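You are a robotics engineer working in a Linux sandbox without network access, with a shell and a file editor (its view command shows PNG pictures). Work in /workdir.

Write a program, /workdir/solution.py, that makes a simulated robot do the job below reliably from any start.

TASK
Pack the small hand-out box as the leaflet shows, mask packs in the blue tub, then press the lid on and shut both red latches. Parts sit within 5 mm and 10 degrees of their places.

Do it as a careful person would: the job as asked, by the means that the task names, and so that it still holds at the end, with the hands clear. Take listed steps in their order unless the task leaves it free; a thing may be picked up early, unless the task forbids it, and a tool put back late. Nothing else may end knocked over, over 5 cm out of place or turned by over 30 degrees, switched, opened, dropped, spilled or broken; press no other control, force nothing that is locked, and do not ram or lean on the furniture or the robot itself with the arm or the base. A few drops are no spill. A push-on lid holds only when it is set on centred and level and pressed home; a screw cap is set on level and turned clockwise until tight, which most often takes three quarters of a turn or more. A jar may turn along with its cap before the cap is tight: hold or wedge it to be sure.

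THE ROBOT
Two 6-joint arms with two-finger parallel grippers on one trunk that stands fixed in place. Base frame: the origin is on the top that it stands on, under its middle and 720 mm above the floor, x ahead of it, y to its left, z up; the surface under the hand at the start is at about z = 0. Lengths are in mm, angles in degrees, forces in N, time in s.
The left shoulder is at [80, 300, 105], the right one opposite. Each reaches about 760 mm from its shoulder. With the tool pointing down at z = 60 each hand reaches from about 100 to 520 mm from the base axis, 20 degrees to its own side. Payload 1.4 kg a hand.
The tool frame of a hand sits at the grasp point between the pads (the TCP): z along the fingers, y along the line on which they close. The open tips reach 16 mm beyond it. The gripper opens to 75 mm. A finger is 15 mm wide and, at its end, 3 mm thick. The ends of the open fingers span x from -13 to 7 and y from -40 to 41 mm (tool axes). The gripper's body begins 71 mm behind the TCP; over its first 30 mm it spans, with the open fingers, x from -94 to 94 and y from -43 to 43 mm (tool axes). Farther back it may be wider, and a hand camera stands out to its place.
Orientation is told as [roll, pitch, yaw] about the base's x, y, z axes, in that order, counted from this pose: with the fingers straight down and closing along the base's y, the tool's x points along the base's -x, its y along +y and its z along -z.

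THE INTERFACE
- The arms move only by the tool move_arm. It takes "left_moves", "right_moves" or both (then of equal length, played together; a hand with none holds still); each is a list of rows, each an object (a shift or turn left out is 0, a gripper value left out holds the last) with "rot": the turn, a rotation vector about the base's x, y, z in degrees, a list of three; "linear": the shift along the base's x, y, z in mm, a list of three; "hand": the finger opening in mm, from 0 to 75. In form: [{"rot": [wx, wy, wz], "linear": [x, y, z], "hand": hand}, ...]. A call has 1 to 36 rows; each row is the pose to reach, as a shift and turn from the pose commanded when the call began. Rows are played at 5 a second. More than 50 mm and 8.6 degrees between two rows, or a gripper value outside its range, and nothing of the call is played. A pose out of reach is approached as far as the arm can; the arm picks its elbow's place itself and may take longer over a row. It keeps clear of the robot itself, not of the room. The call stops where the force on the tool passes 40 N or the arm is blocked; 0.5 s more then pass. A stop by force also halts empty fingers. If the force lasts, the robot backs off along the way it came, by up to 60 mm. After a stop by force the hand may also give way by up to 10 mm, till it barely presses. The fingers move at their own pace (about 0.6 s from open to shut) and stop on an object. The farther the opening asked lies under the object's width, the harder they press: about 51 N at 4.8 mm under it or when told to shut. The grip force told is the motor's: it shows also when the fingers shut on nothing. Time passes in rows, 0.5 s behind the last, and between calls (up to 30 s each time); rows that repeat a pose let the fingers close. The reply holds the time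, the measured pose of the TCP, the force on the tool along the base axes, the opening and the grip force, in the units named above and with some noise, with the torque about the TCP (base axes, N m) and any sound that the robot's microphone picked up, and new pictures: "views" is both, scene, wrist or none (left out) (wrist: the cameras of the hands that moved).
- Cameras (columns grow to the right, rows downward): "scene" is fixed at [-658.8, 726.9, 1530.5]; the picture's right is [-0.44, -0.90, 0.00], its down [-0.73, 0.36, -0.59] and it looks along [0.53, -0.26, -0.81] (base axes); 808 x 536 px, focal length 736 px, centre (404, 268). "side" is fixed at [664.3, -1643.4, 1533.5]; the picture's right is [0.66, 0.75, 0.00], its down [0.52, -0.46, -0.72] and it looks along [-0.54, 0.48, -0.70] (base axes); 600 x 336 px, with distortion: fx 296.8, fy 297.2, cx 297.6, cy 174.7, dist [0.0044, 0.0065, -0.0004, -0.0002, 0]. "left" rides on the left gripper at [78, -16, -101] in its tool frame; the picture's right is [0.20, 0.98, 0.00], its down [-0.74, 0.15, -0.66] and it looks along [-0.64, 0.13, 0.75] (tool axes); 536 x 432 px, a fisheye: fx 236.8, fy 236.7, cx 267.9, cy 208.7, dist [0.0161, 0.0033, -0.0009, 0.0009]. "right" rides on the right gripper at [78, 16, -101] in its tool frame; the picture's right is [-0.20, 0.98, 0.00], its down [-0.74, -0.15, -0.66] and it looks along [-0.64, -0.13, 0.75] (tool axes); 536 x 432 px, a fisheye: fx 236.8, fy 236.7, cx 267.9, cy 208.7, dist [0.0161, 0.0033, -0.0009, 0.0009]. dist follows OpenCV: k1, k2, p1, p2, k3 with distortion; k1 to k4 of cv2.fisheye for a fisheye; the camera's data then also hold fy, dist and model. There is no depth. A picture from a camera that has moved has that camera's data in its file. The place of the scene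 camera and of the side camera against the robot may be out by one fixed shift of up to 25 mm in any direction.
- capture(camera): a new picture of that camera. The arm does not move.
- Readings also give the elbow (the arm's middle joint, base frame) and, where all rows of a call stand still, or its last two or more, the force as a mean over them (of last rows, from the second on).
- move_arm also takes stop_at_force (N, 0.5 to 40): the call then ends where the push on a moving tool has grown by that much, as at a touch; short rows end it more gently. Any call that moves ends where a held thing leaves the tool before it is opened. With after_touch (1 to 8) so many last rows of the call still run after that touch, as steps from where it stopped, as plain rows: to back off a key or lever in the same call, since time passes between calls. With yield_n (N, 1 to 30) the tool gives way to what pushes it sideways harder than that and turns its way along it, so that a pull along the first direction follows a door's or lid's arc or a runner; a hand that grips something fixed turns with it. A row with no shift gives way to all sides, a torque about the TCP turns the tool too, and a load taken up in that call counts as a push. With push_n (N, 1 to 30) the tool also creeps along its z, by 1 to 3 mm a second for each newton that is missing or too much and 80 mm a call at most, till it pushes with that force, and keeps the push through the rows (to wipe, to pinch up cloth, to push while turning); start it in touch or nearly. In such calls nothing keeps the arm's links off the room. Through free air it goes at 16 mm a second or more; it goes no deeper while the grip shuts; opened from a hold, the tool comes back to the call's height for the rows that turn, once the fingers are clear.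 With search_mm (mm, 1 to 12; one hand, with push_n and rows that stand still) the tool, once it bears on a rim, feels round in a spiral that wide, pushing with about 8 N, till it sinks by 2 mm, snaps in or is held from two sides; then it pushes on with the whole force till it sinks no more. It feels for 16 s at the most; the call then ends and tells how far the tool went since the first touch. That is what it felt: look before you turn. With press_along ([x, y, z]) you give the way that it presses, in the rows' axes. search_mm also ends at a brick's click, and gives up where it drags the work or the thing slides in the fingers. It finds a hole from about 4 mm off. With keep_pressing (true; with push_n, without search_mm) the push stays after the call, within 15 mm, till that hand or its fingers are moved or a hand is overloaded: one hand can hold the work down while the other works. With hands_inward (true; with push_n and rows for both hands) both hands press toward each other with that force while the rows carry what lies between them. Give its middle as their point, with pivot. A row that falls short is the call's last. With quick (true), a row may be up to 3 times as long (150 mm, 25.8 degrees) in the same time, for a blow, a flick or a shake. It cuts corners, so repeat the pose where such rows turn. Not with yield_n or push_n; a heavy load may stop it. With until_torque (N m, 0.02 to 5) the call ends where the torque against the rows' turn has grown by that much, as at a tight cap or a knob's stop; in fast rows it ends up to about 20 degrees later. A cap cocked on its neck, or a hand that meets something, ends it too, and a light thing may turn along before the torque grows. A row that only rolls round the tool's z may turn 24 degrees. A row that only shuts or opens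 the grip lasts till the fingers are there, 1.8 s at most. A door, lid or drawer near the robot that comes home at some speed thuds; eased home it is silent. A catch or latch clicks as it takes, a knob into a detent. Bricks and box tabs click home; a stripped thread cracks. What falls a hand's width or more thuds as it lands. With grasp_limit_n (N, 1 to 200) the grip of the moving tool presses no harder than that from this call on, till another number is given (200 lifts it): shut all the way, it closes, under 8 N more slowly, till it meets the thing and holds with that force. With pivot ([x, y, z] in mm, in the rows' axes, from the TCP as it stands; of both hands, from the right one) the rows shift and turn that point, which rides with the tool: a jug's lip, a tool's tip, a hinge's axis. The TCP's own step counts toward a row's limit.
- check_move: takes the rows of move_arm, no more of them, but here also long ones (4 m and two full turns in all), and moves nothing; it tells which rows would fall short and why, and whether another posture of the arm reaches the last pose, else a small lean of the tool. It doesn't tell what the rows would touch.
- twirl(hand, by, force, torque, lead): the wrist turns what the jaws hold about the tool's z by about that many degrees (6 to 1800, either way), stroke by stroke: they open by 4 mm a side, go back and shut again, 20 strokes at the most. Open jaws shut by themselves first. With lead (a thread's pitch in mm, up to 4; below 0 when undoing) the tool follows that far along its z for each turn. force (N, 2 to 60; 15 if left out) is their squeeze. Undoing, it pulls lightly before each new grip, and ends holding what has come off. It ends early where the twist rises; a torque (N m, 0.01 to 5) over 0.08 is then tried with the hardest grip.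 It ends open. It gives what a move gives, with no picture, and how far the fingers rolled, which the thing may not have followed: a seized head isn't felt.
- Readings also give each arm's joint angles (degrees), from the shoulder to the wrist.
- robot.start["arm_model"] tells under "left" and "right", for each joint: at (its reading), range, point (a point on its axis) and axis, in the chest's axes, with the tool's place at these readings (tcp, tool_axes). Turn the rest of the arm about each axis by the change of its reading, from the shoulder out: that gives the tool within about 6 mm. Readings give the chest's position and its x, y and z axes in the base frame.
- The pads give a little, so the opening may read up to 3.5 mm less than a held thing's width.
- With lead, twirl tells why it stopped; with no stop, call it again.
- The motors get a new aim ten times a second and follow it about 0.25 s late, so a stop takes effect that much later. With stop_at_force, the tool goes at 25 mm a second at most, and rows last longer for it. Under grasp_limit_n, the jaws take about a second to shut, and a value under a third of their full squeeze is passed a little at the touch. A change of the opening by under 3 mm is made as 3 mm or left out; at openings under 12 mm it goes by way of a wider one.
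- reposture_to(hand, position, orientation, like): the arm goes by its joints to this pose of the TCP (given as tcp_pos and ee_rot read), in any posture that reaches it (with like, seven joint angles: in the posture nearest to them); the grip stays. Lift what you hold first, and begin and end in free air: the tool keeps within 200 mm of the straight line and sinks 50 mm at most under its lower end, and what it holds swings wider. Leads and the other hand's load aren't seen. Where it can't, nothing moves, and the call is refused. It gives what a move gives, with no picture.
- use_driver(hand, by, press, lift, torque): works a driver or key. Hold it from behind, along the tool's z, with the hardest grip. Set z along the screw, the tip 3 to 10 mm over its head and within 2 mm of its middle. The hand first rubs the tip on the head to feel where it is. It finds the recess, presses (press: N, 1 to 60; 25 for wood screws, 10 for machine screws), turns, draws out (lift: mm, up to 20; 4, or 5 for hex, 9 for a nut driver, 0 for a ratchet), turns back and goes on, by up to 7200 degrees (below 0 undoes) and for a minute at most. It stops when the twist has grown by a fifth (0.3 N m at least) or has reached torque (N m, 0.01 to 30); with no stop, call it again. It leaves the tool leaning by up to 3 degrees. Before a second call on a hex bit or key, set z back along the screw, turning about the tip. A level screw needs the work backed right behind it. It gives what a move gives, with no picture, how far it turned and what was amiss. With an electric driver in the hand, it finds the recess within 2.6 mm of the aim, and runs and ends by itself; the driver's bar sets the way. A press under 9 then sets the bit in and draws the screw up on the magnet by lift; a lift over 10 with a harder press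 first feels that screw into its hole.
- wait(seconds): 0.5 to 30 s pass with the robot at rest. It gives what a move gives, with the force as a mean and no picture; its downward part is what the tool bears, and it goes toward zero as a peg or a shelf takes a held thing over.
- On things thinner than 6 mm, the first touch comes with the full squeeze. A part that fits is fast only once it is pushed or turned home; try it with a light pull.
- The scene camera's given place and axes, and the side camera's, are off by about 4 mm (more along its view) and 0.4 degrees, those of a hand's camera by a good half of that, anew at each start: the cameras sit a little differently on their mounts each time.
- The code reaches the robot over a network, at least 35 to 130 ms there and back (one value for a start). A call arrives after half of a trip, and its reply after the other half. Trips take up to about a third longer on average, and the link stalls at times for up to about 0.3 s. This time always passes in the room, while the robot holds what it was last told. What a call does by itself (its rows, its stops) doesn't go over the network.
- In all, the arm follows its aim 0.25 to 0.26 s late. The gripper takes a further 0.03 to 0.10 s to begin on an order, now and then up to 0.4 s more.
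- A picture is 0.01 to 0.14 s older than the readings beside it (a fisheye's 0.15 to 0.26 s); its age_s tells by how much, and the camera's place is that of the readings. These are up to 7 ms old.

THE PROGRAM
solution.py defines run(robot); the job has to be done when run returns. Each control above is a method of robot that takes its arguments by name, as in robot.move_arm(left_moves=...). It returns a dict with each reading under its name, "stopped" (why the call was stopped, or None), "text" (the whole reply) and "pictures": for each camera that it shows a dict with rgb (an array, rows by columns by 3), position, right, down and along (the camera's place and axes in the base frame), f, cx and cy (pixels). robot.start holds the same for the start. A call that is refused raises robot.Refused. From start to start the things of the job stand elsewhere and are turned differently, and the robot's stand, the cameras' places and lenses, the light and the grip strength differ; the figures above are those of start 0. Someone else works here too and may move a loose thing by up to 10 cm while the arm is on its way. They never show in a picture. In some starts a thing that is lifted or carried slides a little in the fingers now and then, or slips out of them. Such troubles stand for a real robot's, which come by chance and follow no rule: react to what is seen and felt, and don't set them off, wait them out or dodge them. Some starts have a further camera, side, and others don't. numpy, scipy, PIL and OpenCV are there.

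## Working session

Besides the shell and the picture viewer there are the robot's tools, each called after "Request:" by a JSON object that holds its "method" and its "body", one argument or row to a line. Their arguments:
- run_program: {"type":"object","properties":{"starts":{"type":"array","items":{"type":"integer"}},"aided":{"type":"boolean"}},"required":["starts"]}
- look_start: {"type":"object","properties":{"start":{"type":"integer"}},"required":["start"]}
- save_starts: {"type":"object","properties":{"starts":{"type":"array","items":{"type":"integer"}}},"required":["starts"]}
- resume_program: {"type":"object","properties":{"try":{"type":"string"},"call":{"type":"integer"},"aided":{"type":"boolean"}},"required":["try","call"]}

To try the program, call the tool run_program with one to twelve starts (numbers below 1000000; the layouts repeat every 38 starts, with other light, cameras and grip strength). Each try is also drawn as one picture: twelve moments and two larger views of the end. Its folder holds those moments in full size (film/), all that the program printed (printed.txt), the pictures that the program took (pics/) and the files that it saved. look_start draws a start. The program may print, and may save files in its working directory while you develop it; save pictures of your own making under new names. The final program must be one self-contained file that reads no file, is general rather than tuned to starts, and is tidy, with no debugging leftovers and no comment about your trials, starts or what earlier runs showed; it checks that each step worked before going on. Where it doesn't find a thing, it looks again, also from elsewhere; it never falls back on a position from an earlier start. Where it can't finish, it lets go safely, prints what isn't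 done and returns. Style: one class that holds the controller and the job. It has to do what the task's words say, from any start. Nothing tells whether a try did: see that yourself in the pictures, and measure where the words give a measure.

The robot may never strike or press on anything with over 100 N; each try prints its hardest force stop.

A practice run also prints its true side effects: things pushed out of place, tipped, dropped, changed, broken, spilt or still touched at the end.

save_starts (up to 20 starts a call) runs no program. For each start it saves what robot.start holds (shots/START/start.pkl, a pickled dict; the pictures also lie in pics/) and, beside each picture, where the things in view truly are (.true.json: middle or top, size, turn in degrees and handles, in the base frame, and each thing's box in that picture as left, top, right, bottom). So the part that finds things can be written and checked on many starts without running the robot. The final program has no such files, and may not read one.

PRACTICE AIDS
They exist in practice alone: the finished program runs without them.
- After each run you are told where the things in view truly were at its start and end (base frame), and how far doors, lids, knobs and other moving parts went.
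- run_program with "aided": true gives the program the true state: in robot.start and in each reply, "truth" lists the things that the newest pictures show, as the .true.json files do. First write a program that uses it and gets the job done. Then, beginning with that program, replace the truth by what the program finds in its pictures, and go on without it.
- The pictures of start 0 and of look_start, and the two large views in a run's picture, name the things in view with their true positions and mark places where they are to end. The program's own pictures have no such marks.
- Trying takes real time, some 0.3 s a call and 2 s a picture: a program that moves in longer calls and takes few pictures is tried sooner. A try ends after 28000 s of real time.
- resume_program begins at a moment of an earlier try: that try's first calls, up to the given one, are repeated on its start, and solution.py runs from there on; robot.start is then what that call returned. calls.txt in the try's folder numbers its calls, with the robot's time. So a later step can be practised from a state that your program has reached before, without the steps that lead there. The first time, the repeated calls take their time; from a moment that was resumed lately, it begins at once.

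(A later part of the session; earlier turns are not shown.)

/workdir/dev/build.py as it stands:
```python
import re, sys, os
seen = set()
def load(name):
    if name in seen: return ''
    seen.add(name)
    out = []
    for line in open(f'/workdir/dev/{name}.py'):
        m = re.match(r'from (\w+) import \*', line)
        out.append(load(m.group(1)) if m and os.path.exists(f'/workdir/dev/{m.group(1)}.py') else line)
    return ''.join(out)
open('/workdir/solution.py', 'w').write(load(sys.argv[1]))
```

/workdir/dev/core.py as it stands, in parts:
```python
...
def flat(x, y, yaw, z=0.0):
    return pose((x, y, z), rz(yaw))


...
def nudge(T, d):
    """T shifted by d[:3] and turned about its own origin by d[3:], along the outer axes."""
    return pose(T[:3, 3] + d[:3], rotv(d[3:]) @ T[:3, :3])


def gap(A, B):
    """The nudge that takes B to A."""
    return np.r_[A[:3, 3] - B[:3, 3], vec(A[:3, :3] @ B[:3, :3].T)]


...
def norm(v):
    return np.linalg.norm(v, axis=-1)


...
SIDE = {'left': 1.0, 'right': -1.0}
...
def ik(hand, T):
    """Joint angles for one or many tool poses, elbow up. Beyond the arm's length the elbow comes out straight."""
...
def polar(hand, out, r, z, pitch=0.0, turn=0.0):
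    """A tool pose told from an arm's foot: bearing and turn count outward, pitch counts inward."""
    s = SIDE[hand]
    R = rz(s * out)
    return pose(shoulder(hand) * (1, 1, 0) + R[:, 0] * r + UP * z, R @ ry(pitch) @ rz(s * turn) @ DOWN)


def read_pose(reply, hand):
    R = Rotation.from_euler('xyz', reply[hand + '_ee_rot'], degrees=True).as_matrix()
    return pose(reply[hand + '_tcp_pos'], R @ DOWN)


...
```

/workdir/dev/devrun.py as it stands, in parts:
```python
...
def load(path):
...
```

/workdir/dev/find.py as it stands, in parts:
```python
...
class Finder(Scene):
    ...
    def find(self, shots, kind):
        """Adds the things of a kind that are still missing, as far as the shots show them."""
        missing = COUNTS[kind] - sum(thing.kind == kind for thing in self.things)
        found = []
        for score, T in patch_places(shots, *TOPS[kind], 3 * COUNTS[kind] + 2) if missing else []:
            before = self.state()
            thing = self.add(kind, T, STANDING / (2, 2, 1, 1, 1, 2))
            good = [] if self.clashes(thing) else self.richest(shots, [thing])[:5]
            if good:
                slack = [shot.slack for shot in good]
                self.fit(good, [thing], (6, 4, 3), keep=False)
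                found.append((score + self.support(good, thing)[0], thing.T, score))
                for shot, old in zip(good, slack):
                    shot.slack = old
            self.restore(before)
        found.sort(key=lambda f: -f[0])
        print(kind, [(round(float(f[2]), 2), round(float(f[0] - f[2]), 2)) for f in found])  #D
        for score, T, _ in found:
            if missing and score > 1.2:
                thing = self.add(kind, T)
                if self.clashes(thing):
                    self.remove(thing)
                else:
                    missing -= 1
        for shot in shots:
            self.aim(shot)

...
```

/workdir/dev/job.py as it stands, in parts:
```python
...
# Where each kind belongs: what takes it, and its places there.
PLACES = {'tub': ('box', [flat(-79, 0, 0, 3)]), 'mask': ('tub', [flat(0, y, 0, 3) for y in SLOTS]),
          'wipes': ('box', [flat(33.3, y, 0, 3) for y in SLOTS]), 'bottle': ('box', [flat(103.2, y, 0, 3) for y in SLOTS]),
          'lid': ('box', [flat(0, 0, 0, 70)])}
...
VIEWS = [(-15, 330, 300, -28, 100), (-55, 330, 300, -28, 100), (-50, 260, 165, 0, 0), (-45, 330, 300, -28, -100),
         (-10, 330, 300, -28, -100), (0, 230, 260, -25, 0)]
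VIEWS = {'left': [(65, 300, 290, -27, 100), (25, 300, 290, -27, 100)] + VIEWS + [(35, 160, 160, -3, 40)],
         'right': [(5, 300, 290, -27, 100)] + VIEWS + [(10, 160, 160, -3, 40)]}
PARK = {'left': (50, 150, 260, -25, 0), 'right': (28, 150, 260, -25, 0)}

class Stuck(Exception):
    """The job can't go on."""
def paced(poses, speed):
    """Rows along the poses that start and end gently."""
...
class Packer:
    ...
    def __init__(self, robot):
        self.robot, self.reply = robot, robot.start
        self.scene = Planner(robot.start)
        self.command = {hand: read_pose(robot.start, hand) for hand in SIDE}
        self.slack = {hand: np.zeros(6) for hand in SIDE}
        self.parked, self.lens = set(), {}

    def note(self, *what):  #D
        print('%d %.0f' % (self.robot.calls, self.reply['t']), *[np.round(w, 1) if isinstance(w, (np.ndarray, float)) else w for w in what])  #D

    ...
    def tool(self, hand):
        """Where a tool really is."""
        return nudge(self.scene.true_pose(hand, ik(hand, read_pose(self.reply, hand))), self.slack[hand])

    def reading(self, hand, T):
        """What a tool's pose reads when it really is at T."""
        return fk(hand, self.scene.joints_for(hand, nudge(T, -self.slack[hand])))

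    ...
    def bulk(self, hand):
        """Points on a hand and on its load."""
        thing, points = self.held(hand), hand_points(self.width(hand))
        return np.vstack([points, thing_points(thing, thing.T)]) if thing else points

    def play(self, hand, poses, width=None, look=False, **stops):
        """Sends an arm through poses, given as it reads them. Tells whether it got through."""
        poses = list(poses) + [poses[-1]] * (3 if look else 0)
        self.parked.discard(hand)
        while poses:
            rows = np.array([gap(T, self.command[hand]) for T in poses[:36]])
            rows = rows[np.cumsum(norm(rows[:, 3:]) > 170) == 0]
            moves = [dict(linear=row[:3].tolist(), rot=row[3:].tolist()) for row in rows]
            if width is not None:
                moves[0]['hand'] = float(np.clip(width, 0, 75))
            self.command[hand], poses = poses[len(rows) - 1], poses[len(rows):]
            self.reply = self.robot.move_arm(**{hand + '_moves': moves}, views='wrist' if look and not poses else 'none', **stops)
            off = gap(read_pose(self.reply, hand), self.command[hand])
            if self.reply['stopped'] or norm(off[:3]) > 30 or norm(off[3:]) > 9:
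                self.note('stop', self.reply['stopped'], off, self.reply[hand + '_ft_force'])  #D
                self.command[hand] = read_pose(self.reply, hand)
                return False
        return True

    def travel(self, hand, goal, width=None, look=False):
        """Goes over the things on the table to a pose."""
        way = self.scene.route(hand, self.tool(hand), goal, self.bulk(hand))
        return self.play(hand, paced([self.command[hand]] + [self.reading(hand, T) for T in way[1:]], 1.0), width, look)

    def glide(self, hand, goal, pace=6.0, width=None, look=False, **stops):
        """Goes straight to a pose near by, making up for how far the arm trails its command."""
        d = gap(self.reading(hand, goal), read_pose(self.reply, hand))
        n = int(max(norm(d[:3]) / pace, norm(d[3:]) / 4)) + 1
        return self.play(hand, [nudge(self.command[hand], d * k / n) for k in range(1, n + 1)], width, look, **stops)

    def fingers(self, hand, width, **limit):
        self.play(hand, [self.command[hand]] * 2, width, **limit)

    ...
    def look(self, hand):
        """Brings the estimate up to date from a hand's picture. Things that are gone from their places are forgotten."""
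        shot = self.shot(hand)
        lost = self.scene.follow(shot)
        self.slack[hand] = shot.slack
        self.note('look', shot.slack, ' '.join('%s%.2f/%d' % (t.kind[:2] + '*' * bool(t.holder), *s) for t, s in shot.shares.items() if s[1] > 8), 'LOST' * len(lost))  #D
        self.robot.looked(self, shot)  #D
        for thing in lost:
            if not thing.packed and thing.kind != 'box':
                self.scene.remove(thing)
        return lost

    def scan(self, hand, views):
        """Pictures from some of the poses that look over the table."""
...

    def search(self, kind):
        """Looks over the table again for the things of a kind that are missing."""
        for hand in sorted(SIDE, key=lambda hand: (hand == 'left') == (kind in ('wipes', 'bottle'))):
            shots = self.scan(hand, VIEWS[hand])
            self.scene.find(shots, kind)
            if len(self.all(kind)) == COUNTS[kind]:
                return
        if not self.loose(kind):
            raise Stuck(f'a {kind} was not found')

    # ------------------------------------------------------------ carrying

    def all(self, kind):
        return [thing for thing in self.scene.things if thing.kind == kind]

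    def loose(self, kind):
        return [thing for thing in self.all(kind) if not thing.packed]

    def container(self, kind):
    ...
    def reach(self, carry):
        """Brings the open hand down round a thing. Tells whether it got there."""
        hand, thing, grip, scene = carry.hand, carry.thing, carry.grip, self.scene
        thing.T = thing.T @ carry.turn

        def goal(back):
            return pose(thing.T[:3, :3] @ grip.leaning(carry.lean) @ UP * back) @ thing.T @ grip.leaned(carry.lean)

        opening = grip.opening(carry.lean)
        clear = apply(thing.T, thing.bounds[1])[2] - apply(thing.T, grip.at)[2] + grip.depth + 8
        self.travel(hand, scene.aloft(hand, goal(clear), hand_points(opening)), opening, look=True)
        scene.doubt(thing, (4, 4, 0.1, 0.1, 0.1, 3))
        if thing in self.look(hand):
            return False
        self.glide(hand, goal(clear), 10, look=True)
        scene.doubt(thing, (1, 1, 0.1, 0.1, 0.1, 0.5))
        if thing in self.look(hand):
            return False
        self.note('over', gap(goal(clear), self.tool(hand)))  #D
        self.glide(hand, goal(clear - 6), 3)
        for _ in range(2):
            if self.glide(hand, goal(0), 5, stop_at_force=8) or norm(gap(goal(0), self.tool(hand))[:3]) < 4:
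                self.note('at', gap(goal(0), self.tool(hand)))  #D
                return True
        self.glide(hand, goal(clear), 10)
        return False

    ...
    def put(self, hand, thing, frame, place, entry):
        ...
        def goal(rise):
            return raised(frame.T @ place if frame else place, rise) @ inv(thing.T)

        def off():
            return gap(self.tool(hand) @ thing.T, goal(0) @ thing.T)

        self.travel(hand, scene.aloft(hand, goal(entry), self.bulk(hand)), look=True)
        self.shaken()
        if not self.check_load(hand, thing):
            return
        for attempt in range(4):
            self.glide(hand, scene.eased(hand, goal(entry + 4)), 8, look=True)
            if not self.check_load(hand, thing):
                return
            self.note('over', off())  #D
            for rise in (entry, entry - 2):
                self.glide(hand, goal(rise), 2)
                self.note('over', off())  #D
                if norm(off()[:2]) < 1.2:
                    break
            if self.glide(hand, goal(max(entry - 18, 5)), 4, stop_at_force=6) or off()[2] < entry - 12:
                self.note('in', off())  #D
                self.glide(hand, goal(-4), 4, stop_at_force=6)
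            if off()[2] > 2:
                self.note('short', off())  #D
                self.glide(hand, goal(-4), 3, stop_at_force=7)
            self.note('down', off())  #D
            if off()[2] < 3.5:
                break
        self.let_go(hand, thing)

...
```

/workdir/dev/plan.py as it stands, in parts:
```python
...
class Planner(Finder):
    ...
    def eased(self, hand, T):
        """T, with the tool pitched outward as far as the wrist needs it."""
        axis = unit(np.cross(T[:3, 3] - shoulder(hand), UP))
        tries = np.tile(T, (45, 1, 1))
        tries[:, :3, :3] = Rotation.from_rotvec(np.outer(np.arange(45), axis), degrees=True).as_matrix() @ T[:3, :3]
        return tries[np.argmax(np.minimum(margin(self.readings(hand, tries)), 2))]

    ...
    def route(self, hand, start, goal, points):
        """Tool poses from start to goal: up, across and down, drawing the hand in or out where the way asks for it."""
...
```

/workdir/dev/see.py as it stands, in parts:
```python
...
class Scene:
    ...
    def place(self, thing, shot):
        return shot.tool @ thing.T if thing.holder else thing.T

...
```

View /workdir/runs/008_start3/film.png

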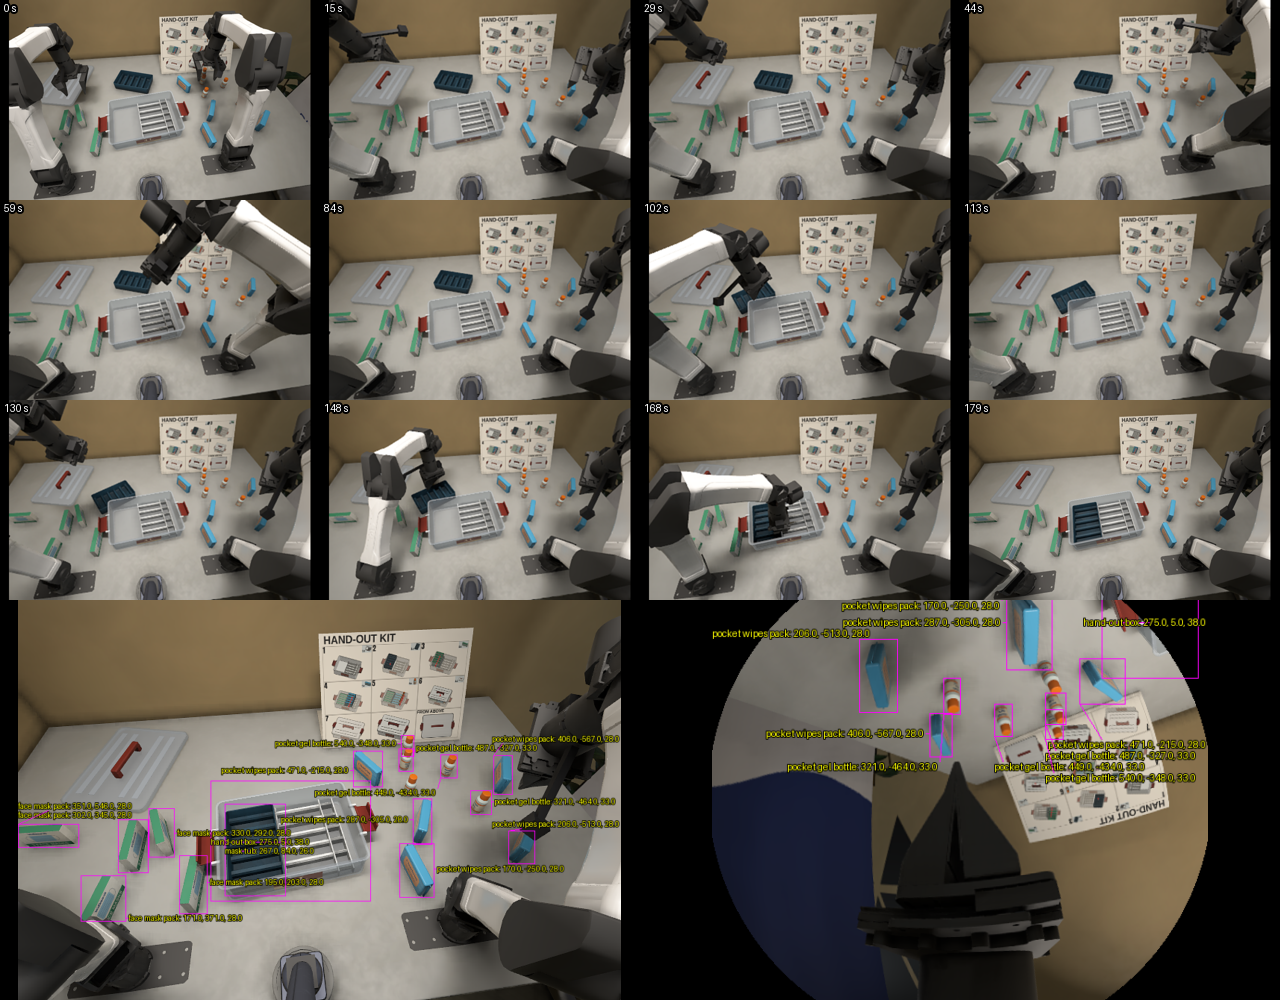

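```bash
cd /workdir/dev; cat > lk.py <<'E'
import sys,glob,cv2,numpy as np
run=glob.glob(f'/workdir/runs/{sys.argv[1]}')[0]; ims=[]
for n in sys.argv[2].split(','):
    f=glob.glob(f'{run}/look/{int(n):03d}.jpg') if n[0]!='+' else []
    im=cv2.imread(f[0]) if f else cv2.resize(cv2.imread(glob.glob(f'{run}/pics/{int(n):03d}_*.png')[0])[:304],None,fx=1.5,fy=1.5,interpolation=cv2.INTER_CUBIC)
    cv2.putText(im,n,(4,20),0,0.7,(0,255,255),2); ims.append(im)
while len(ims)%2: ims.append(ims[0]*0)
cv2.imwrite('/workdir/v/a.png',np.vstack([np.hstack(ims[i:i+2]) for i in range(0,len(ims),2)]))
E
python3 lk.py 008_start3 21,22,26,38,42,48
```

```text
(no output)
```

View /workdir/v/a.png

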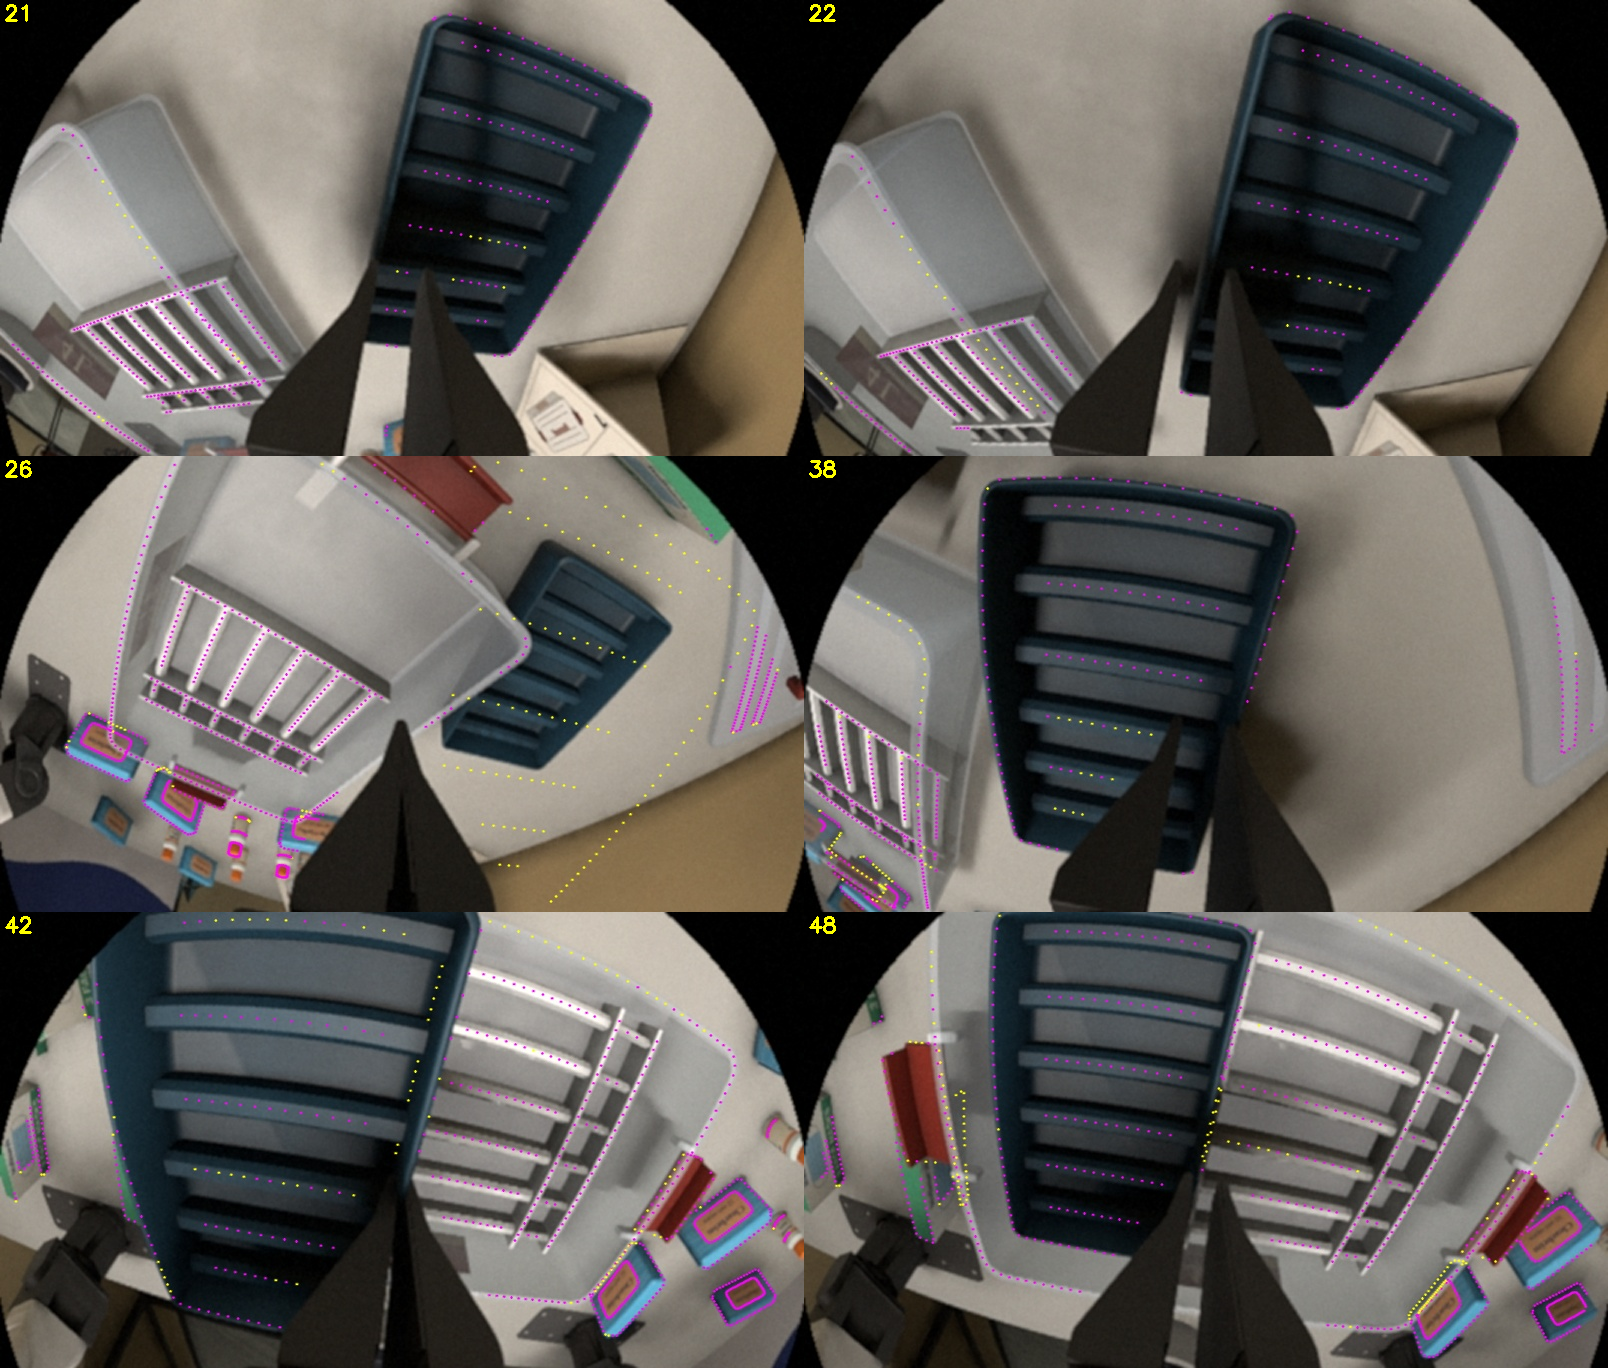

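```bash
cd /workdir/dev; cat > lg.py <<'E'
from tv import *
import os
def log(run):
    out=[]
    with open(glob.glob(f'/workdir/runs/{run}')[0]+'/log.pkl','rb') as f:
        while True:
            try: out.append(pickle.load(f))
            except EOFError: return out
def cmds(run):
    s=int(run.split('start')[1]); st=pickle.load(open(f'/workdir/shots/{s%38}/start.pkl','rb'))
    cmd={h:read_pose(st,h) for h in SIDE}
    for n,name,kw,r in log(run):
        for h in SIDE:
            rows=kw.get(h+'_moves')
            if rows:
                Ts=[nudge(cmd[h],np.r_[w['linear'],w['rot']]) for w in rows]; c0=cmd[h]; cmd[h]=Ts[-1]
                yield n,h,c0,Ts,r,kw
                if r['stopped']: cmd[h]=read_pose(r,h)
if __name__=='__main__':
    np.set_printoptions(precision=1)
    for n,h,c0,Ts,r,kw in cmds(sys.argv[1]):
        if n>=int(sys.argv[2]):
            q=ik(h,read_pose(r,h)); qc=ik(h,Ts[-1]); back=ik(h,([c0]+Ts)[max(0,len(Ts)-9)])
            print(n,h[0],len(Ts),'q',q.round(),'err',q-qc,'move',qc-ik(h,c0),'late',qc-back,'STOP'*bool(r['stopped']))
E
python3 lg.py 008_start3 12 | cut -c1-210
```

```text
12 r 17 q [-13.  -9.  81.  82.  90.  92.] err [ 2.6 -0.1 -0.  -0.3  4.7  2. ] move [ 11.2  19.3 -12.3  -8.3  -5.4  89.5] late [ 4.6 10.5 -7.2 -1.1 -2.5 37.7] 
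13 r 9 q [ 7. -3. 73. 83. 90. 93.] err [ 2.  -0.1 -0.1  0.   4.5  1.6] move [21.   6.4 -7.6  0.2  0.   1. ] late [21.   6.4 -7.6  0.2  0.   1. ] 
14 r 12 q [46. -3. 73. 83. 89. 92.] err [ 1.8 -0.2  0.1  0.1  4.5  1.5] move [39.6 -0.2 -0.   0.  -0.6 -0.3] late [28.3 -0.1  0.1  0.  -3.9 -1.5] 
15 r 19 q [50.  5. 91. 82. 90.  0.] err [-0.  -3.1  3.2 -3.6  0.4  0.7] move [  5.3  10.6  14.3   2.8   4.9 -91.3] late [  1.2   3.7   4.9   0.9   0.1 -32. ] 
16 r 19 q [ 52.  -3.  73.  82.  89. -93.] err [-2.4 -0.1  0.2 -0.4 -4.6 -1.7] move [  4.7 -10.7 -14.3  -2.9   4.3 -91.2] late [  1.6  -2.7  -6.1   0.3   1.3 -32. ] 
17 r 11 q [ 18.  -2.  73.  83.  90. -93.] err [-1.9  0.5 -0.4  0.  -4.4 -1.9] move [-34.7   0.2   0.   -0.    0.5   0.2] late [-29.    0.3  -0.2   0.4   4.6   1.7] 
18 r 20 q [ -0. -16.  89.  81.  89.  -1.] err [-0.2 -2.6  3.3 -3.4 -0.5 -0.6] move [-19.8 -10.9  12.2   1.3  -4.3  91.4] late [-5.7 -3.7  4.   0.4  0.  29.9] 
19 r 13 q [-17. -21. 113.  82.  91.  33.] err [ 1.8 -2.2  1.4 -2.3  1.4  1.4] move [-18.5  -4.8  26.4   0.4  -0.2  31.6] late [-11.6  -1.3  14.4   2.4   0.1  20.2] 
20 r 8 q [-24. -32.  98.  87.  95.   3.] err [ 0.7 -4.5  3.9 -5.   0.8  0.7] move [ -6.4  -9.  -17.9   7.9   4.1 -28.9] late [ -6.4  -9.  -17.9   7.9   4.1 -28.9] 
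21 l 27 q [ 34.  47.  42.  82.  87. -75.] err [-1.3 -1.1  1.8 -2.1 -3.1 -0.6] move [ 84.5  76.5 -52.6  -6.6  -1.1 -75.6] late [ 16.7  16.9 -10.3  -0.7  -0.9 -17.1] 
22 l 7 q [ 36.  50.  44.  82.  89. -75.] err [-1.2 -1.7  2.6 -1.9 -3.3 -1. ] move [ 1.3  4.3  0.7 -0.2  2.5  0.4] late [ 1.3  4.3  0.7 -0.2  2.5  0.4] 
23 l 3 q [ 36.  51.  44.  81.  89. -75.] err [-1.3 -1.5  2.2 -1.2 -3.7 -1.6] move [-0.1  0.3  1.  -1.7  0.6  0.6] late [-0.1  0.3  1.  -1.7  0.6  0.6] 
24 l 5 q [ 36.  51.  50.  75.  90. -75.] err [-1.2 -0.5  1.4 -0.8 -3.6 -1.6] move [ 0.1 -1.1  6.7 -6.1  0.4  0.6] late [ 0.1 -1.1  6.7 -6.1  0.4  0.6] 
25 l 2 q [ 36.  50.  52.  74.  90. -75.] err [-1.3 -1.4  2.7 -2.  -3.4 -1.4] move [0. 0. 0. 0. 0. 0.] late [0. 0. 0. 0. 0. 0.] 
26 l 24 q [ 41.   3.  90.  70.  89. -14.] err [ -6.6 -16.3  10.5  -6.9  -0.8 -67.2] move [ 10.8 -32.1  30.8   0.7  -3.9 126.3] late [  3.1  17.2 -14.7   5.3  -0.4  38. ] STOP
27 l 22 q [-51.  -7.  83.  77.  86.  60.] err [-0.2  0.6 -0.8  0.   0.4 -1.6] move [-92.1 -10.6  -6.9   7.2  -3.4  75.6] late [-39.9  -3.6  -4.1   3.1  -1.8  32.5] 
28 l 11 q [-80. -10.  80.  79.  84.  85.] err [-0.1  0.1  0.1 -0.6  0.1 -0.9] move [-28.6  -2.1  -3.4   2.   -1.4  24.3] late [-19.7  -1.3  -2.4   1.4  -0.9  16.9] 
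29 l 11 q [-38. -11.  81.  79.  84.  87.] err [-0.1  0.4 -0.5 -0.  -0.1 -0.7] move [41.5 -1.8  1.7  0.3  0.5  1.4] late [34.9 -1.5  1.3  0.7  0.3  2. ] 
30 l 11 q [ 6. -6. 75. 79. 85. 90.] err [-0.2  0.3 -0.5  0.1 -0.4 -0.9] move [44.   5.5 -6.4 -0.3  1.3  3.8] late [36.4  4.3 -5.1 -0.2  1.1  3.7] 
31 l 11 q [48. -6. 74. 79. 86. 93.] err [ 0.  -0.2  0.2  0.2 -0.3 -0.5] move [42.2  1.  -1.  -0.3  0.7  2.1] late [35.4  0.7 -0.6 -0.3  0.9  2.5] 
32 l 18 q [53.  5. 89. 81. 89.  2.] err [ 0.  -0.2  0.1 -0.2 -0.2  0.2] move [  4.9  10.3  15.1   2.2   3.4 -91. ] late [  1.8   3.8   5.3   0.8   1.4 -32.5] 
33 l 18 q [ 59.  -5.  74.  80.  95. -88.] err [-0.1 -0.   0.2  0.3 -0.4  0.1] move [  5.5  -9.7 -15.8  -1.8   6.  -90.6] late [  2.1  -3.4  -5.8  -0.6   2.3 -33.2] 
34 l 11 q [ 22.  -6.  75.  80.  95. -90.] err [ 0.1 -0.1  0.1  0.3  0.   0.2] move [-36.7  -1.3   1.4  -0.1  -0.5  -1.6] late [-30.5  -1.    0.9  -0.3  -0.1  -1.5] 
35 l 20 q [  1. -17.  87.  81.  90.  -1.] err [-0.  -0.2  0.4 -0.3  0.2 -0.8] move [-21.3 -10.8  11.5   1.9  -5.1  89.8] late [-6.7 -3.3  3.5  0.5 -1.6 27.7] 
36 l 16 q [-47. -21. 113.  81.  90.  26.] err [-0.1  0.1  0.  -0.1  0.3 -1. ] move [-47.4  -4.4  26.1   0.1  -0.2  27.6] late [-20.4  -1.5  10.8   0.1   0.1  12.2] 
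37 l 23 q [ 21.  45.  44.  82.  90. -41.] err [-0.   0.  -0.3 -2.8 -0.3  0.5] move [ 68.   66.2 -68.1   3.9   0.1 -68.5] late [ 17.   16.8 -16.1   0.8  -0.1 -18. ] 
38 l 8 q [ 22.  44.  57.  79.  90. -41.] err [ 0.1  0.2 -0.2  0.5 -0.3  0.2] move [ 0.2 -1.4 12.3 -6.9  0.1  0. ] late [ 0.2 -1.4 12.3 -6.9  0.1  0. ] 
39 l 6 q [ 21.  44.  57.  74.  90. -41.] err [ 0.1  0.1 -0.1  0.6 -0.2  0.2] move [-0.2  0.1  0.5 -4.6  0.1 -0.4] late [-0.2  0.1  0.5 -4.6  0.1 -0.4] 
40 l 5 q [ 22.  44.  62.  70.  90. -41.] err [ 0.1  0.2 -0.2  0.7 -0.1  0.2] move [ 0.   0.1  4.4 -4.6 -0.1 -0. ] late [ 0.   0.1  4.4 -4.6 -0.1 -0. ] 
41 l 2 q [ 22.  43.  62.  70.  90. -41.] err [ 0.2 -0.2  0.5  0.5 -0.3  0.1] move [0. 0. 0. 0. 0. 0.] late [0. 0. 0. 0. 0. 0.] 
42 l 24 q [  61.    9.   92.   75.   90. -114.] err [-0.2  0.2  0.2 -0.  -0.2 -0.1] move [ 39.7 -34.6  29.7   5.5  -0.4 -72. ] late [ 12.5  -9.9  16.   -3.8  -0.3 -22.6] 
43 l 7 q [  61.   10.   98.   69.   89. -114.] err [-0.  -0.3  0.3 -0.1  0.1 -0. ] move [ 0.2  0.8  6.1 -5.8 -0.5 -0. ] late [ 0.2  0.8  6.1 -5.8 -0.5 -0. ] 
44 l 4 q [  61.   10.   99.   68.   89. -114.] err [-0.2 -0.4  0.2  0.1 -0.4 -0.3] move [ 0.2  0.7  1.  -1.1  0.5  0.3] late [ 0.2  0.7  1.  -1.1  0.5  0.3] 
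45 l 5 q [  62.   11.  102.   64.   89. -113.] err [-0.2 -0.2 -0.2  0.6 -0.8 -0.5] move [ 0.2  0.6  3.6 -4.2  0.5  0.3] late [ 0.2  0.6  3.6 -4.2  0.5  0.3] 
46 l 9 q [  62.   12.  108.   57.   90. -113.] err [-0.2 -0.6 -0.9  1.9 -0.9 -0.6] move [ 0.   1.6  6.5 -8.5  0.4  0.2] late [ 0.   1.6  6.5 -8.5  0.4  0.2] STOP
47 l 2 q [  62.   12.  108.   57.   90. -113.] err [-0. -0. -0.  0. -0. -0.] move [0. 0. 0. 0. 0. 0.] late [0. 0. 0. 0. 0. 0.] 
48 l 8 q [  61.   10.   96.   70.   90. -113.] err [ 0.   0.3 -0.  -0.3  0.   0. ] move [ -0.1  -2.2 -11.5  13.8   0.   -0.1] late [ -0.1  -2.2 -11.5  13.8   0.   -0.1] 
49 l 22 q [-24. -23.  96.  81.  90. -33.] err [ 0.2 -0.2  0.5 -0.8  0.  -1.3] move [-85.1 -33.3  -0.3  11.5  -0.1  82. ] late [-37.7 -13.6  -1.1   5.   -0.6  34.5] 
50 l 9 q [-55. -30.  94.  87.  88.  -6.] err [-0.  -0.7  1.1 -1.4  0.1 -0.6] move [-31.5  -6.6  -3.4   6.3  -1.6  26. ] late [-31.5  -6.6  -3.4   6.3  -1.6  26. ] 
```

```bash
cd /workdir/dev; python3 - <<'E'
from lg import *
for s in (0,2,3,4,5,6,7,8,9,10):
    st=pickle.load(open(f'/workdir/shots/{s}/start.pkl','rb')); print(s,[st[h+k] for h in SIDE for k in ('_tcp_pos','_ee_rot')])
for run in ('008_start2','008_start3'):
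  for n,h,c0,Ts,r,kw in cmds(run):
    if n<6 or 10<n<13: print(run,n,h,gap(read_pose(r,h),Ts[-1]),r['right_tcp_pos'],r['right_ee_rot'],r['left_tcp_pos'],r['left_ee_rot'])
E
```

```text
0 [[399.2, 296.5, 129.8], [-0.5, -0.4, 0.5], [399.6, -296.5, 129.6], [0.5, -0.5, -0.5]]
2 [[399.5, 296.7, 133.6], [-0.4, -0.4, 0.4], [399.4, -297.3, 130.8], [0.4, -0.4, -0.5]]
3 [[399.2, 296.5, 112.5], [-0.4, -0.5, 0.4], [399.8, -297.4, 130.3], [0.3, -0.4, -0.4]]
4 [[399.4, 296.8, 121.0], [-0.5, -0.4, 0.4], [399.7, -296.8, 130.6], [0.5, -0.4, -0.4]]
5 [[399.6, 296.7, 132.5], [-0.4, -0.5, 0.5], [157.2, -536.9, 130.6], [0.3, 0.6, -0.6]]
6 [[399.9, 296.4, 130.4], [-0.5, -0.5, 0.6], [399.2, -296.8, 130.5], [0.5, -0.4, -0.5]]
7 [[262.2, 469.4, 129.7], [-0.1, 0.7, 0.5], [398.8, -296.9, 130.6], [0.3, -0.3, -0.5]]
8 [[279.5, 449.6, 122.0], [0.0, 0.6, 0.5], [399.1, -296.9, 130.5], [0.4, -0.3, -0.4]]
9 [[399.7, 296.7, 133.3], [-0.4, -0.4, 0.4], [399.9, -296.6, 133.4], [0.4, -0.5, -0.6]]
10 [[399.3, 296.5, 129.9], [-0.5, -0.4, 0.3], [399.2, -297.1, 130.7], [0.4, -0.4, -0.5]]
008_start2 1 right [ 4.66 -0.05 -1.05 -1.86 -3.46  0.64] [197.3, -369.9, 258.9] [-0.4, -28.7, -27.3] [399.5, 296.6, 133.6] [-0.5, -0.4, 0.4]
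008_start2 2 left [-1.04  0.1  -0.47  0.38  0.59 -0.2 ] [197.1, -369.7, 258.9] [-0.4, -28.6, -27.4] [186.1, 571.0, 290.1] [-26.9, 3.2, 164.1]
008_start2 3 left [ 0.21  0.7  -0.19  0.23 -0.08 -0.27] [197.0, -369.8, 258.8] [-0.4, -28.6, -27.4] [332.6, 427.2, 288.6] [-26.5, 4.0, 123.9]
008_start2 4 left [-1.32 -0.79 -0.31 -0.15 -0.18 -0.35] [196.9, -369.8, 258.7] [-0.4, -28.6, -27.4] [378.1, 213.9, 297.8] [-27.3, 4.9, 83.6]
008_start2 5 left [ 0.62 -1.34  0.62 -0.07 -0.19 -0.38] [196.9, -369.8, 258.6] [-0.4, -28.6, -27.4] [250.3, 29.0, 300.3] [-27.5, 5.1, 43.4]
008_start2 11 left [ 2.12  2.5  -1.58  2.91 -2.39  0.56] [196.4, -369.6, 258.6] [-0.4, -28.5, -27.4] [158.9, 416.4, 258.8] [0.6, -28.7, 50.5]
008_start2 12 right [ 2.1  -1.93 -2.36 -3.55  0.51 -0.9 ] [361.5, -328.0, 286.1] [26.6, 0.8, -105.0] [158.6, 416.3, 258.8] [0.6, -28.7, 50.4]
008_start3 1 right [ 2.86 -0.95 -1.75 -1.88 -3.23 -0.41] [195.5, -370.8, 258.2] [-0.5, -28.5, -28.3] [399.2, 296.4, 112.6] [-0.4, -0.5, 0.4]
008_start3 2 left [ 0.96  1.4  -0.47  0.46  0.15 -0.29] [195.1, -371.0, 258.3] [-0.5, -28.4, -28.4] [188.1, 572.3, 290.1] [-27.1, 3.6, 164.0]
008_start3 3 left [ 0.41  2.6   1.01  0.18 -0.36  0.64] [195.1, -371.0, 258.3] [-0.5, -28.4, -28.4] [332.8, 429.1, 289.8] [-26.7, 4.2, 124.8]
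008_start3 4 left [ 0.88 -0.39 -0.31  0.03 -0.4   0.57] [195.1, -370.9, 258.3] [-0.5, -28.4, -28.4] [380.3, 214.3, 297.8] [-27.5, 4.7, 84.5]
008_start3 5 left [ 1.32 -1.44  1.32 -0.35 -0.19  0.64] [195.1, -370.9, 258.4] [-0.5, -28.4, -28.4] [251.0, 28.9, 301.0] [-27.7, 5.3, 44.4]
008_start3 11 left [ 3.22  2.4  -1.48  2.75 -2.73  0.38] [195.0, -371.0, 258.3] [-0.5, -28.4, -28.3] [160.0, 416.3, 258.9] [0.2, -28.8, 50.5]
008_start3 12 right [ 1.7  -0.73 -2.16 -3.33  0.57 -1.3 ] [361.1, -326.8, 286.3] [26.5, 1.0, -105.4] [159.9, 415.8, 258.6] [0.3, -28.5, 50.3]
```

```bash
cd /workdir/dev; python3 - <<'E'
from lg import *
L=log('008_start3')
print(L[0][3]['text']); print(list(L[0][3].keys()))
print(set(k for l in L for k in l[3].keys())-set(L[1][3].keys()))
for p in ((28,150,260,-25,0),(28,150,240,-32,0),(28,170,220,-22,0),(28,150,200,-16,0)): print(p,ik('left',polar('left',*p)))
from job import VIEWS
for v in VIEWS['left']: print(v,ik('left',polar('left',*v)))
E
```

```text
t: 2.9
left_tcp_pos: [399.2, 296.4, 112.6]
left_ee_rot: [-0.4, -0.5, 0.4]
left_ft_force: [0.2, 0.4, -0.1]
left_torque: [-0.01, 0.03, -0.03]
left_width: 74.9
left_gripper_force: 0.1
left_joint angles: [0.3, 24.5, 0.0, 77.5, 77.6, 89.6, 0.7]
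left_elbow: [189.0, 299.1, 345.2]
right_tcp_pos: [195.5, -370.8, 258.2]
right_ee_rot: [-0.5, -28.5, -28.3]
right_ft_force: [0.3, 0.3, -3.4]
right_torque: [-0.02, -0.02, 0.0]
right_width: 74.9
right_gripper_force: 0.1
right_joint angles: [-26.6, -31.4, 0.0, 95.8, 87.2, 91.3, 1.4]
right_elbow: [-45.1, -247.1, 330.1]
right hand out of reach, approached as far as the arm can: row 11 (row 11: joint 4 at its end (1 is at the shoulder); short by 2.0 mm and 3.0 degrees)
right joints allow a turn about the tool's z of: [40.0, -30.0]
chest position: [0.1, -0.2, 105.0]
chest axes: [[1.0, 0.0, 0.0], [0.0, 1.0, 0.0], [0.0, 0.0, 1.0]]
head pan, tilt: [-7.3, 51.4]
['stopped', 'text', 't', 'left_tcp_pos', 'left_ee_rot', 'left_ft_force', 'left_torque', 'left_width', 'left_gripper_force', 'left_joint angles', 'left_elbow', 'right_tcp_pos', 'right_ee_rot', 'right_ft_force', 'right_torque', 'right_width', 'right_gripper_force', 'right_joint angles', 'right_elbow', 'right hand out of reach, approached as far as the arm can', "right joints allow a turn about the tool's z of", 'chest position', 'chest axes', 'head pan, tilt', 'pictures']
{'left hand out of reach, approached as far as the arm can', 'stopped in row 9 (left hand)', 'stopped in row 12 (left hand)', 'right hand out of reach, approached as far as the arm can', "right joints allow a turn about the tool's z of"}
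(28, 150, 260, -25, 0) [-28.   -28.71  93.15  90.56  90.     0.  ]
(28, 150, 240, -32, 0) [-28.   -37.52 104.02  81.5   90.    -0.  ]
(28, 170, 220, -22, 0) [-28.   -27.33 102.75  82.58  90.    -0.  ]
(28, 150, 200, -16, 0) [-28.   -27.87 107.1   84.77  90.     0.  ]
(65, 300, 290, -27, 100) [-76.26  -9.56  80.81  82.2   84.92  89.94]
(25, 300, 290, -27, 100) [-36.26  -9.56  80.81  82.2   84.92  89.94]
(-15, 330, 300, -28, 100) [ 4.98 -3.26 73.24 82.38 85.31 91.13]
(-55, 330, 300, -28, 100) [44.98 -3.26 73.24 82.38 85.31 91.13]
(-50, 260, 165, 0, 0) [50.    7.56 87.4  85.04 90.    0.  ]
(-45, 330, 300, -28, -100) [ 55.02  -3.26  73.24  82.38  94.69 -91.13]
(-10, 330, 300, -28, -100) [ 20.02  -3.26  73.24  82.38  94.69 -91.13]
(0, 230, 260, -25, 0) [  0.   -14.14  85.44  83.7   90.     0.  ]
(35, 160, 160, -3, 40) [-43.69 -18.69 111.79  83.93  89.55  31.32]
```

```bash
cd /workdir/dev; python3 - <<'E'
from lg import *
np.set_printoptions(precision=1)
for run in ('008_start2','008_start3'):
  for n,h,c0,Ts,r,kw in cmds(run):
    for k in r:
        if 'reach' in k: print(run,n,len(Ts),r[k],ik(h,Ts[-1]),ik(h,read_pose(r,h)))
    if n==37 and run[-1]=='3':
        for T in Ts[-12:]: print(ik(h,T))
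E
```

```text
008_start2 1 11 row 11 (row 11: joint 4 at its end (1 is at the shoulder); short by 3.0 mm and 3.0 degrees) [-27.2 -28.5  93.   90.7  90.7   0.7] [-26.3 -31.4  95.6  87.   90.9   0.9]
008_start2 11 9 row 9 (row 9: joint 4 at its end (1 is at the shoulder); short by 3.0 mm and 3.0 degrees) [-48.8 -28.7  93.   90.8  91.1   1.1] [-48.4 -31.6  95.7  87.2  91.6   1.8]
008_start2 46 17 row 16 (row 16: joint 4 at its end (1 is at the shoulder); short by 1.0 mm and 3.0 degrees) [-48.5 -28.2  93.   91.6  92.    1.8] [-47.3 -32.1  96.3  87.1  93.7   3.1]
008_start3 1 11 row 11 (row 11: joint 4 at its end (1 is at the shoulder); short by 2.0 mm and 3.0 degrees) [-27.2 -28.5  93.   90.7  90.7   0.7] [-26.6 -31.5  95.8  87.2  91.3   1.5]
008_start3 11 9 row 9 (row 9: joint 4 at its end (1 is at the shoulder); short by 2.0 mm and 3.0 degrees) [-48.8 -28.7  93.   90.8  91.1   1.1] [-48.6 -31.6  95.7  87.   91.1   1.7]
[ -3.2  21.8  66.7  85.6  90.2 -15.1]
[  0.6  25.3  63.2  85.4  90.2 -19. ]
[  4.4  28.1  60.7  84.5  90.3 -23. ]
[  8.2  31.8  57.2  84.4  90.2 -27. ]
[ 12.   35.2  54.1  84.2  90.2 -31. ]
[ 15.8  39.5  49.7  85.2  90.2 -35. ]
[ 18.6  42.4  46.8  85.5  90.1 -38. ]
[ 20.5  44.   45.4  85.3  90.1 -40. ]
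[ 21.4  44.9  44.6  85.3  90.1 -41.1]
[ 21.4  44.9  44.6  85.3  90.1 -41.1]
[ 21.4  44.9  44.6  85.3  90.1 -41.1]
[ 21.4  44.9  44.6  85.3  90.1 -41.1]
```

```bash
cd /workdir/dev; python3 - <<'E'
s=open('job.py').read()
s=s.replace("PARK = {'left': (50, 150, 260, -25, 0), 'right': (28, 150, 260, -25, 0)}","PARK = {'left': (50, 160, 230, -27, 0), 'right': (28, 160, 230, -27, 0)}")
s=s.replace("flat(-79, 0, 0, 3)]","flat(-79, 0, 0, 4)]").replace("flat(33.3, y, 0, 3)","flat(33.3, y, 0, 4)").replace("flat(103.2, y, 0, 3)","flat(103.2, y, 0, 4)")
a=s.index("            self.command[hand], poses = poses[len(rows) - 1]"); b=s.index("    def travel(")
s=s[:a]+'''            way, poses = [self.command[hand]] + poses[:len(rows)], poses[len(rows):]
            self.reply = self.robot.move_arm(**{hand + '_moves': moves}, views='wrist' if look and not poses else 'none', **stops)
            self.command[hand], now = way[-1], read_pose(self.reply, hand)
            if self.reply['stopped'] or 'out of reach' in self.reply['text'] or norm(gap(now, way[-1])[:3]) > 40:
                self.note('stop', (self.reply['stopped'] or [r for k, r in self.reply.items() if 'reach' in k])[:75], gap(now, way[-1]), self.reply[hand + '_ft_force'])  #D
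                self.command[hand] = now
                if "row's line" in (self.reply['stopped'] or ''):
                    line = [nudge(a, gap(b, a) * f) for a, b in zip(way, way[1:]) for f in np.linspace(0, 1, 11)]
                    self.command[hand] = min(line, key=lambda T: norm(T[:3, 3] - now[:3, 3]))
                return False
        return True

'''+s[b:]
s=s.replace('''        way = self.scene.route(hand, self.tool(hand), goal, self.bulk(hand))
''','''        way = self.scene.route(hand, self.tool(hand), self.scene.eased(hand, goal), self.bulk(hand))
''')
s=s.replace('''    def fingers(self''','''    def sink(self, hand, goal):
        """Goes down to a pose near by, for a picture from there."""
        self.play(hand, paced([self.command[hand], self.reading(hand, self.scene.eased(hand, goal))], 0.4), look=True)

    def line_up(self, hand, goal, height, within):
        """Creeps down from a height until the tool is right over goal(0). Joints that keep moving one way trail least."""
        for rise in height - np.arange(0, 7, 2):
            self.glide(hand, goal(rise), 2)
            off = gap(self.tool(hand), goal(rise))
            self.note('   line', off)  #D
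            if norm(off[:2]) < within and norm(off[3:]) < within:
                break

    def fingers(self''')
s=s.replace("""        self.glide(hand, goal(clear), 10, look=True)
""","""        self.sink(hand, goal(clear + 6))
""")
s=s.replace("""        self.note('over', gap(goal(clear), self.tool(hand)))  #D
        self.glide(hand, goal(clear - 6), 3)
        for _ in range(2):
            if self.glide(hand, goal(0), 5, stop_at_force=8) or norm(gap(goal(0), self.tool(hand))[:3]) < 4:
                self.note('at', gap(goal(0), self.tool(hand)))  #D
                return True
""","""        self.note('   over', gap(self.tool(hand), goal(clear + 6)))  #D
        self.line_up(hand, goal, clear, 2.2)
        for _ in range(3):
            self.glide(hand, goal(0), 5, stop_at_force=8)
            off = gap(self.tool(hand), goal(0))
            self.note('   at', off)  #D
            if norm(off[:2]) < 3 and -4.5 < off[2] < 2.5:
                return True
""")
s=s.replace("""            self.glide(hand, scene.eased(hand, goal(entry + 4)), 8, look=True)
""","""            self.sink(hand, goal(entry + 9))
""")
s=s.replace("""            self.note('over', off())  #D
            for rise in (entry, entry - 2):
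                self.glide(hand, goal(rise), 2)
                self.note('over', off())  #D
                if norm(off()[:2]) < 1.2:
                    break
""","""            self.note('   over', off())  #D
            self.line_up(hand, goal, entry + 3, 1.2)
""")
s=s.replace("self.note('in', off())","self.note('   in', off())").replace("self.note('short'","self.note('   short'").replace("self.note('down'","self.note('   down'")
a=s.index("    def search(self, kind):"); b=s.index("    # ------------------------------------------------------------ carrying")
s=s[:a]+'''    def search(self, kind):
        """Looks for the things of a kind that are missing, first near where one was last seen."""
        def distance(choice):
            T = polar(choice[0], *choice[1])
            ray = T[:3, :3] @ (-0.35, 0, 1)
            return norm((T[:3, 3] - ray * T[2, 3] / ray[2] - self.last_seen.get(kind, 0))[:2]) + 100 * (choice[0] in self.parked)

        known, shots = len(self.all(kind)), []
        for hand, view in sorted([(hand, view) for hand in SIDE for view in VIEWS[hand]], key=distance):
            shots += self.scan(hand, [view])
            self.look(hand)
            self.scene.find(shots[-4:], kind)
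            if len(self.all(kind)) > known and len(shots) > 1:
                return
        raise Stuck(f'a {kind} was not found')

'''+s[b:]
s=s.replace("self.parked, self.lens = set(), {}","self.parked, self.last_seen = set(), {}")
s=s.replace("""            if not thing.packed and thing.kind != 'box':
""","""            if not thing.packed and thing.kind != 'box':
                self.last_seen[thing.kind] = self.scene.place(thing, shot)[:3, 3]
""")
s=s.replace("""        if not self.loose(kind):
            return self.search(kind)
""","""        if not self.loose(kind) or self.last_seen:
            wanted = next(iter(self.last_seen), kind)
            self.search(wanted)
            self.last_seen.pop(wanted, None)
            return
""")
s=s.replace("if s[1] > 8)","if s[1] > 14 and (s[0] < 0.6 or t.holder or s[1] > 100))")
open('job.py','w').write(s)
s=open('find.py').read()
s=s.replace("for f in found])  #D","for f in found][:missing + 1])  #D")
open('find.py','w').write(s)
E
echo '{"steps": 24}' > conf.json; python3 build.py devrun; cd ..; python3 -c "import solution"
```

```text
(no output)
```

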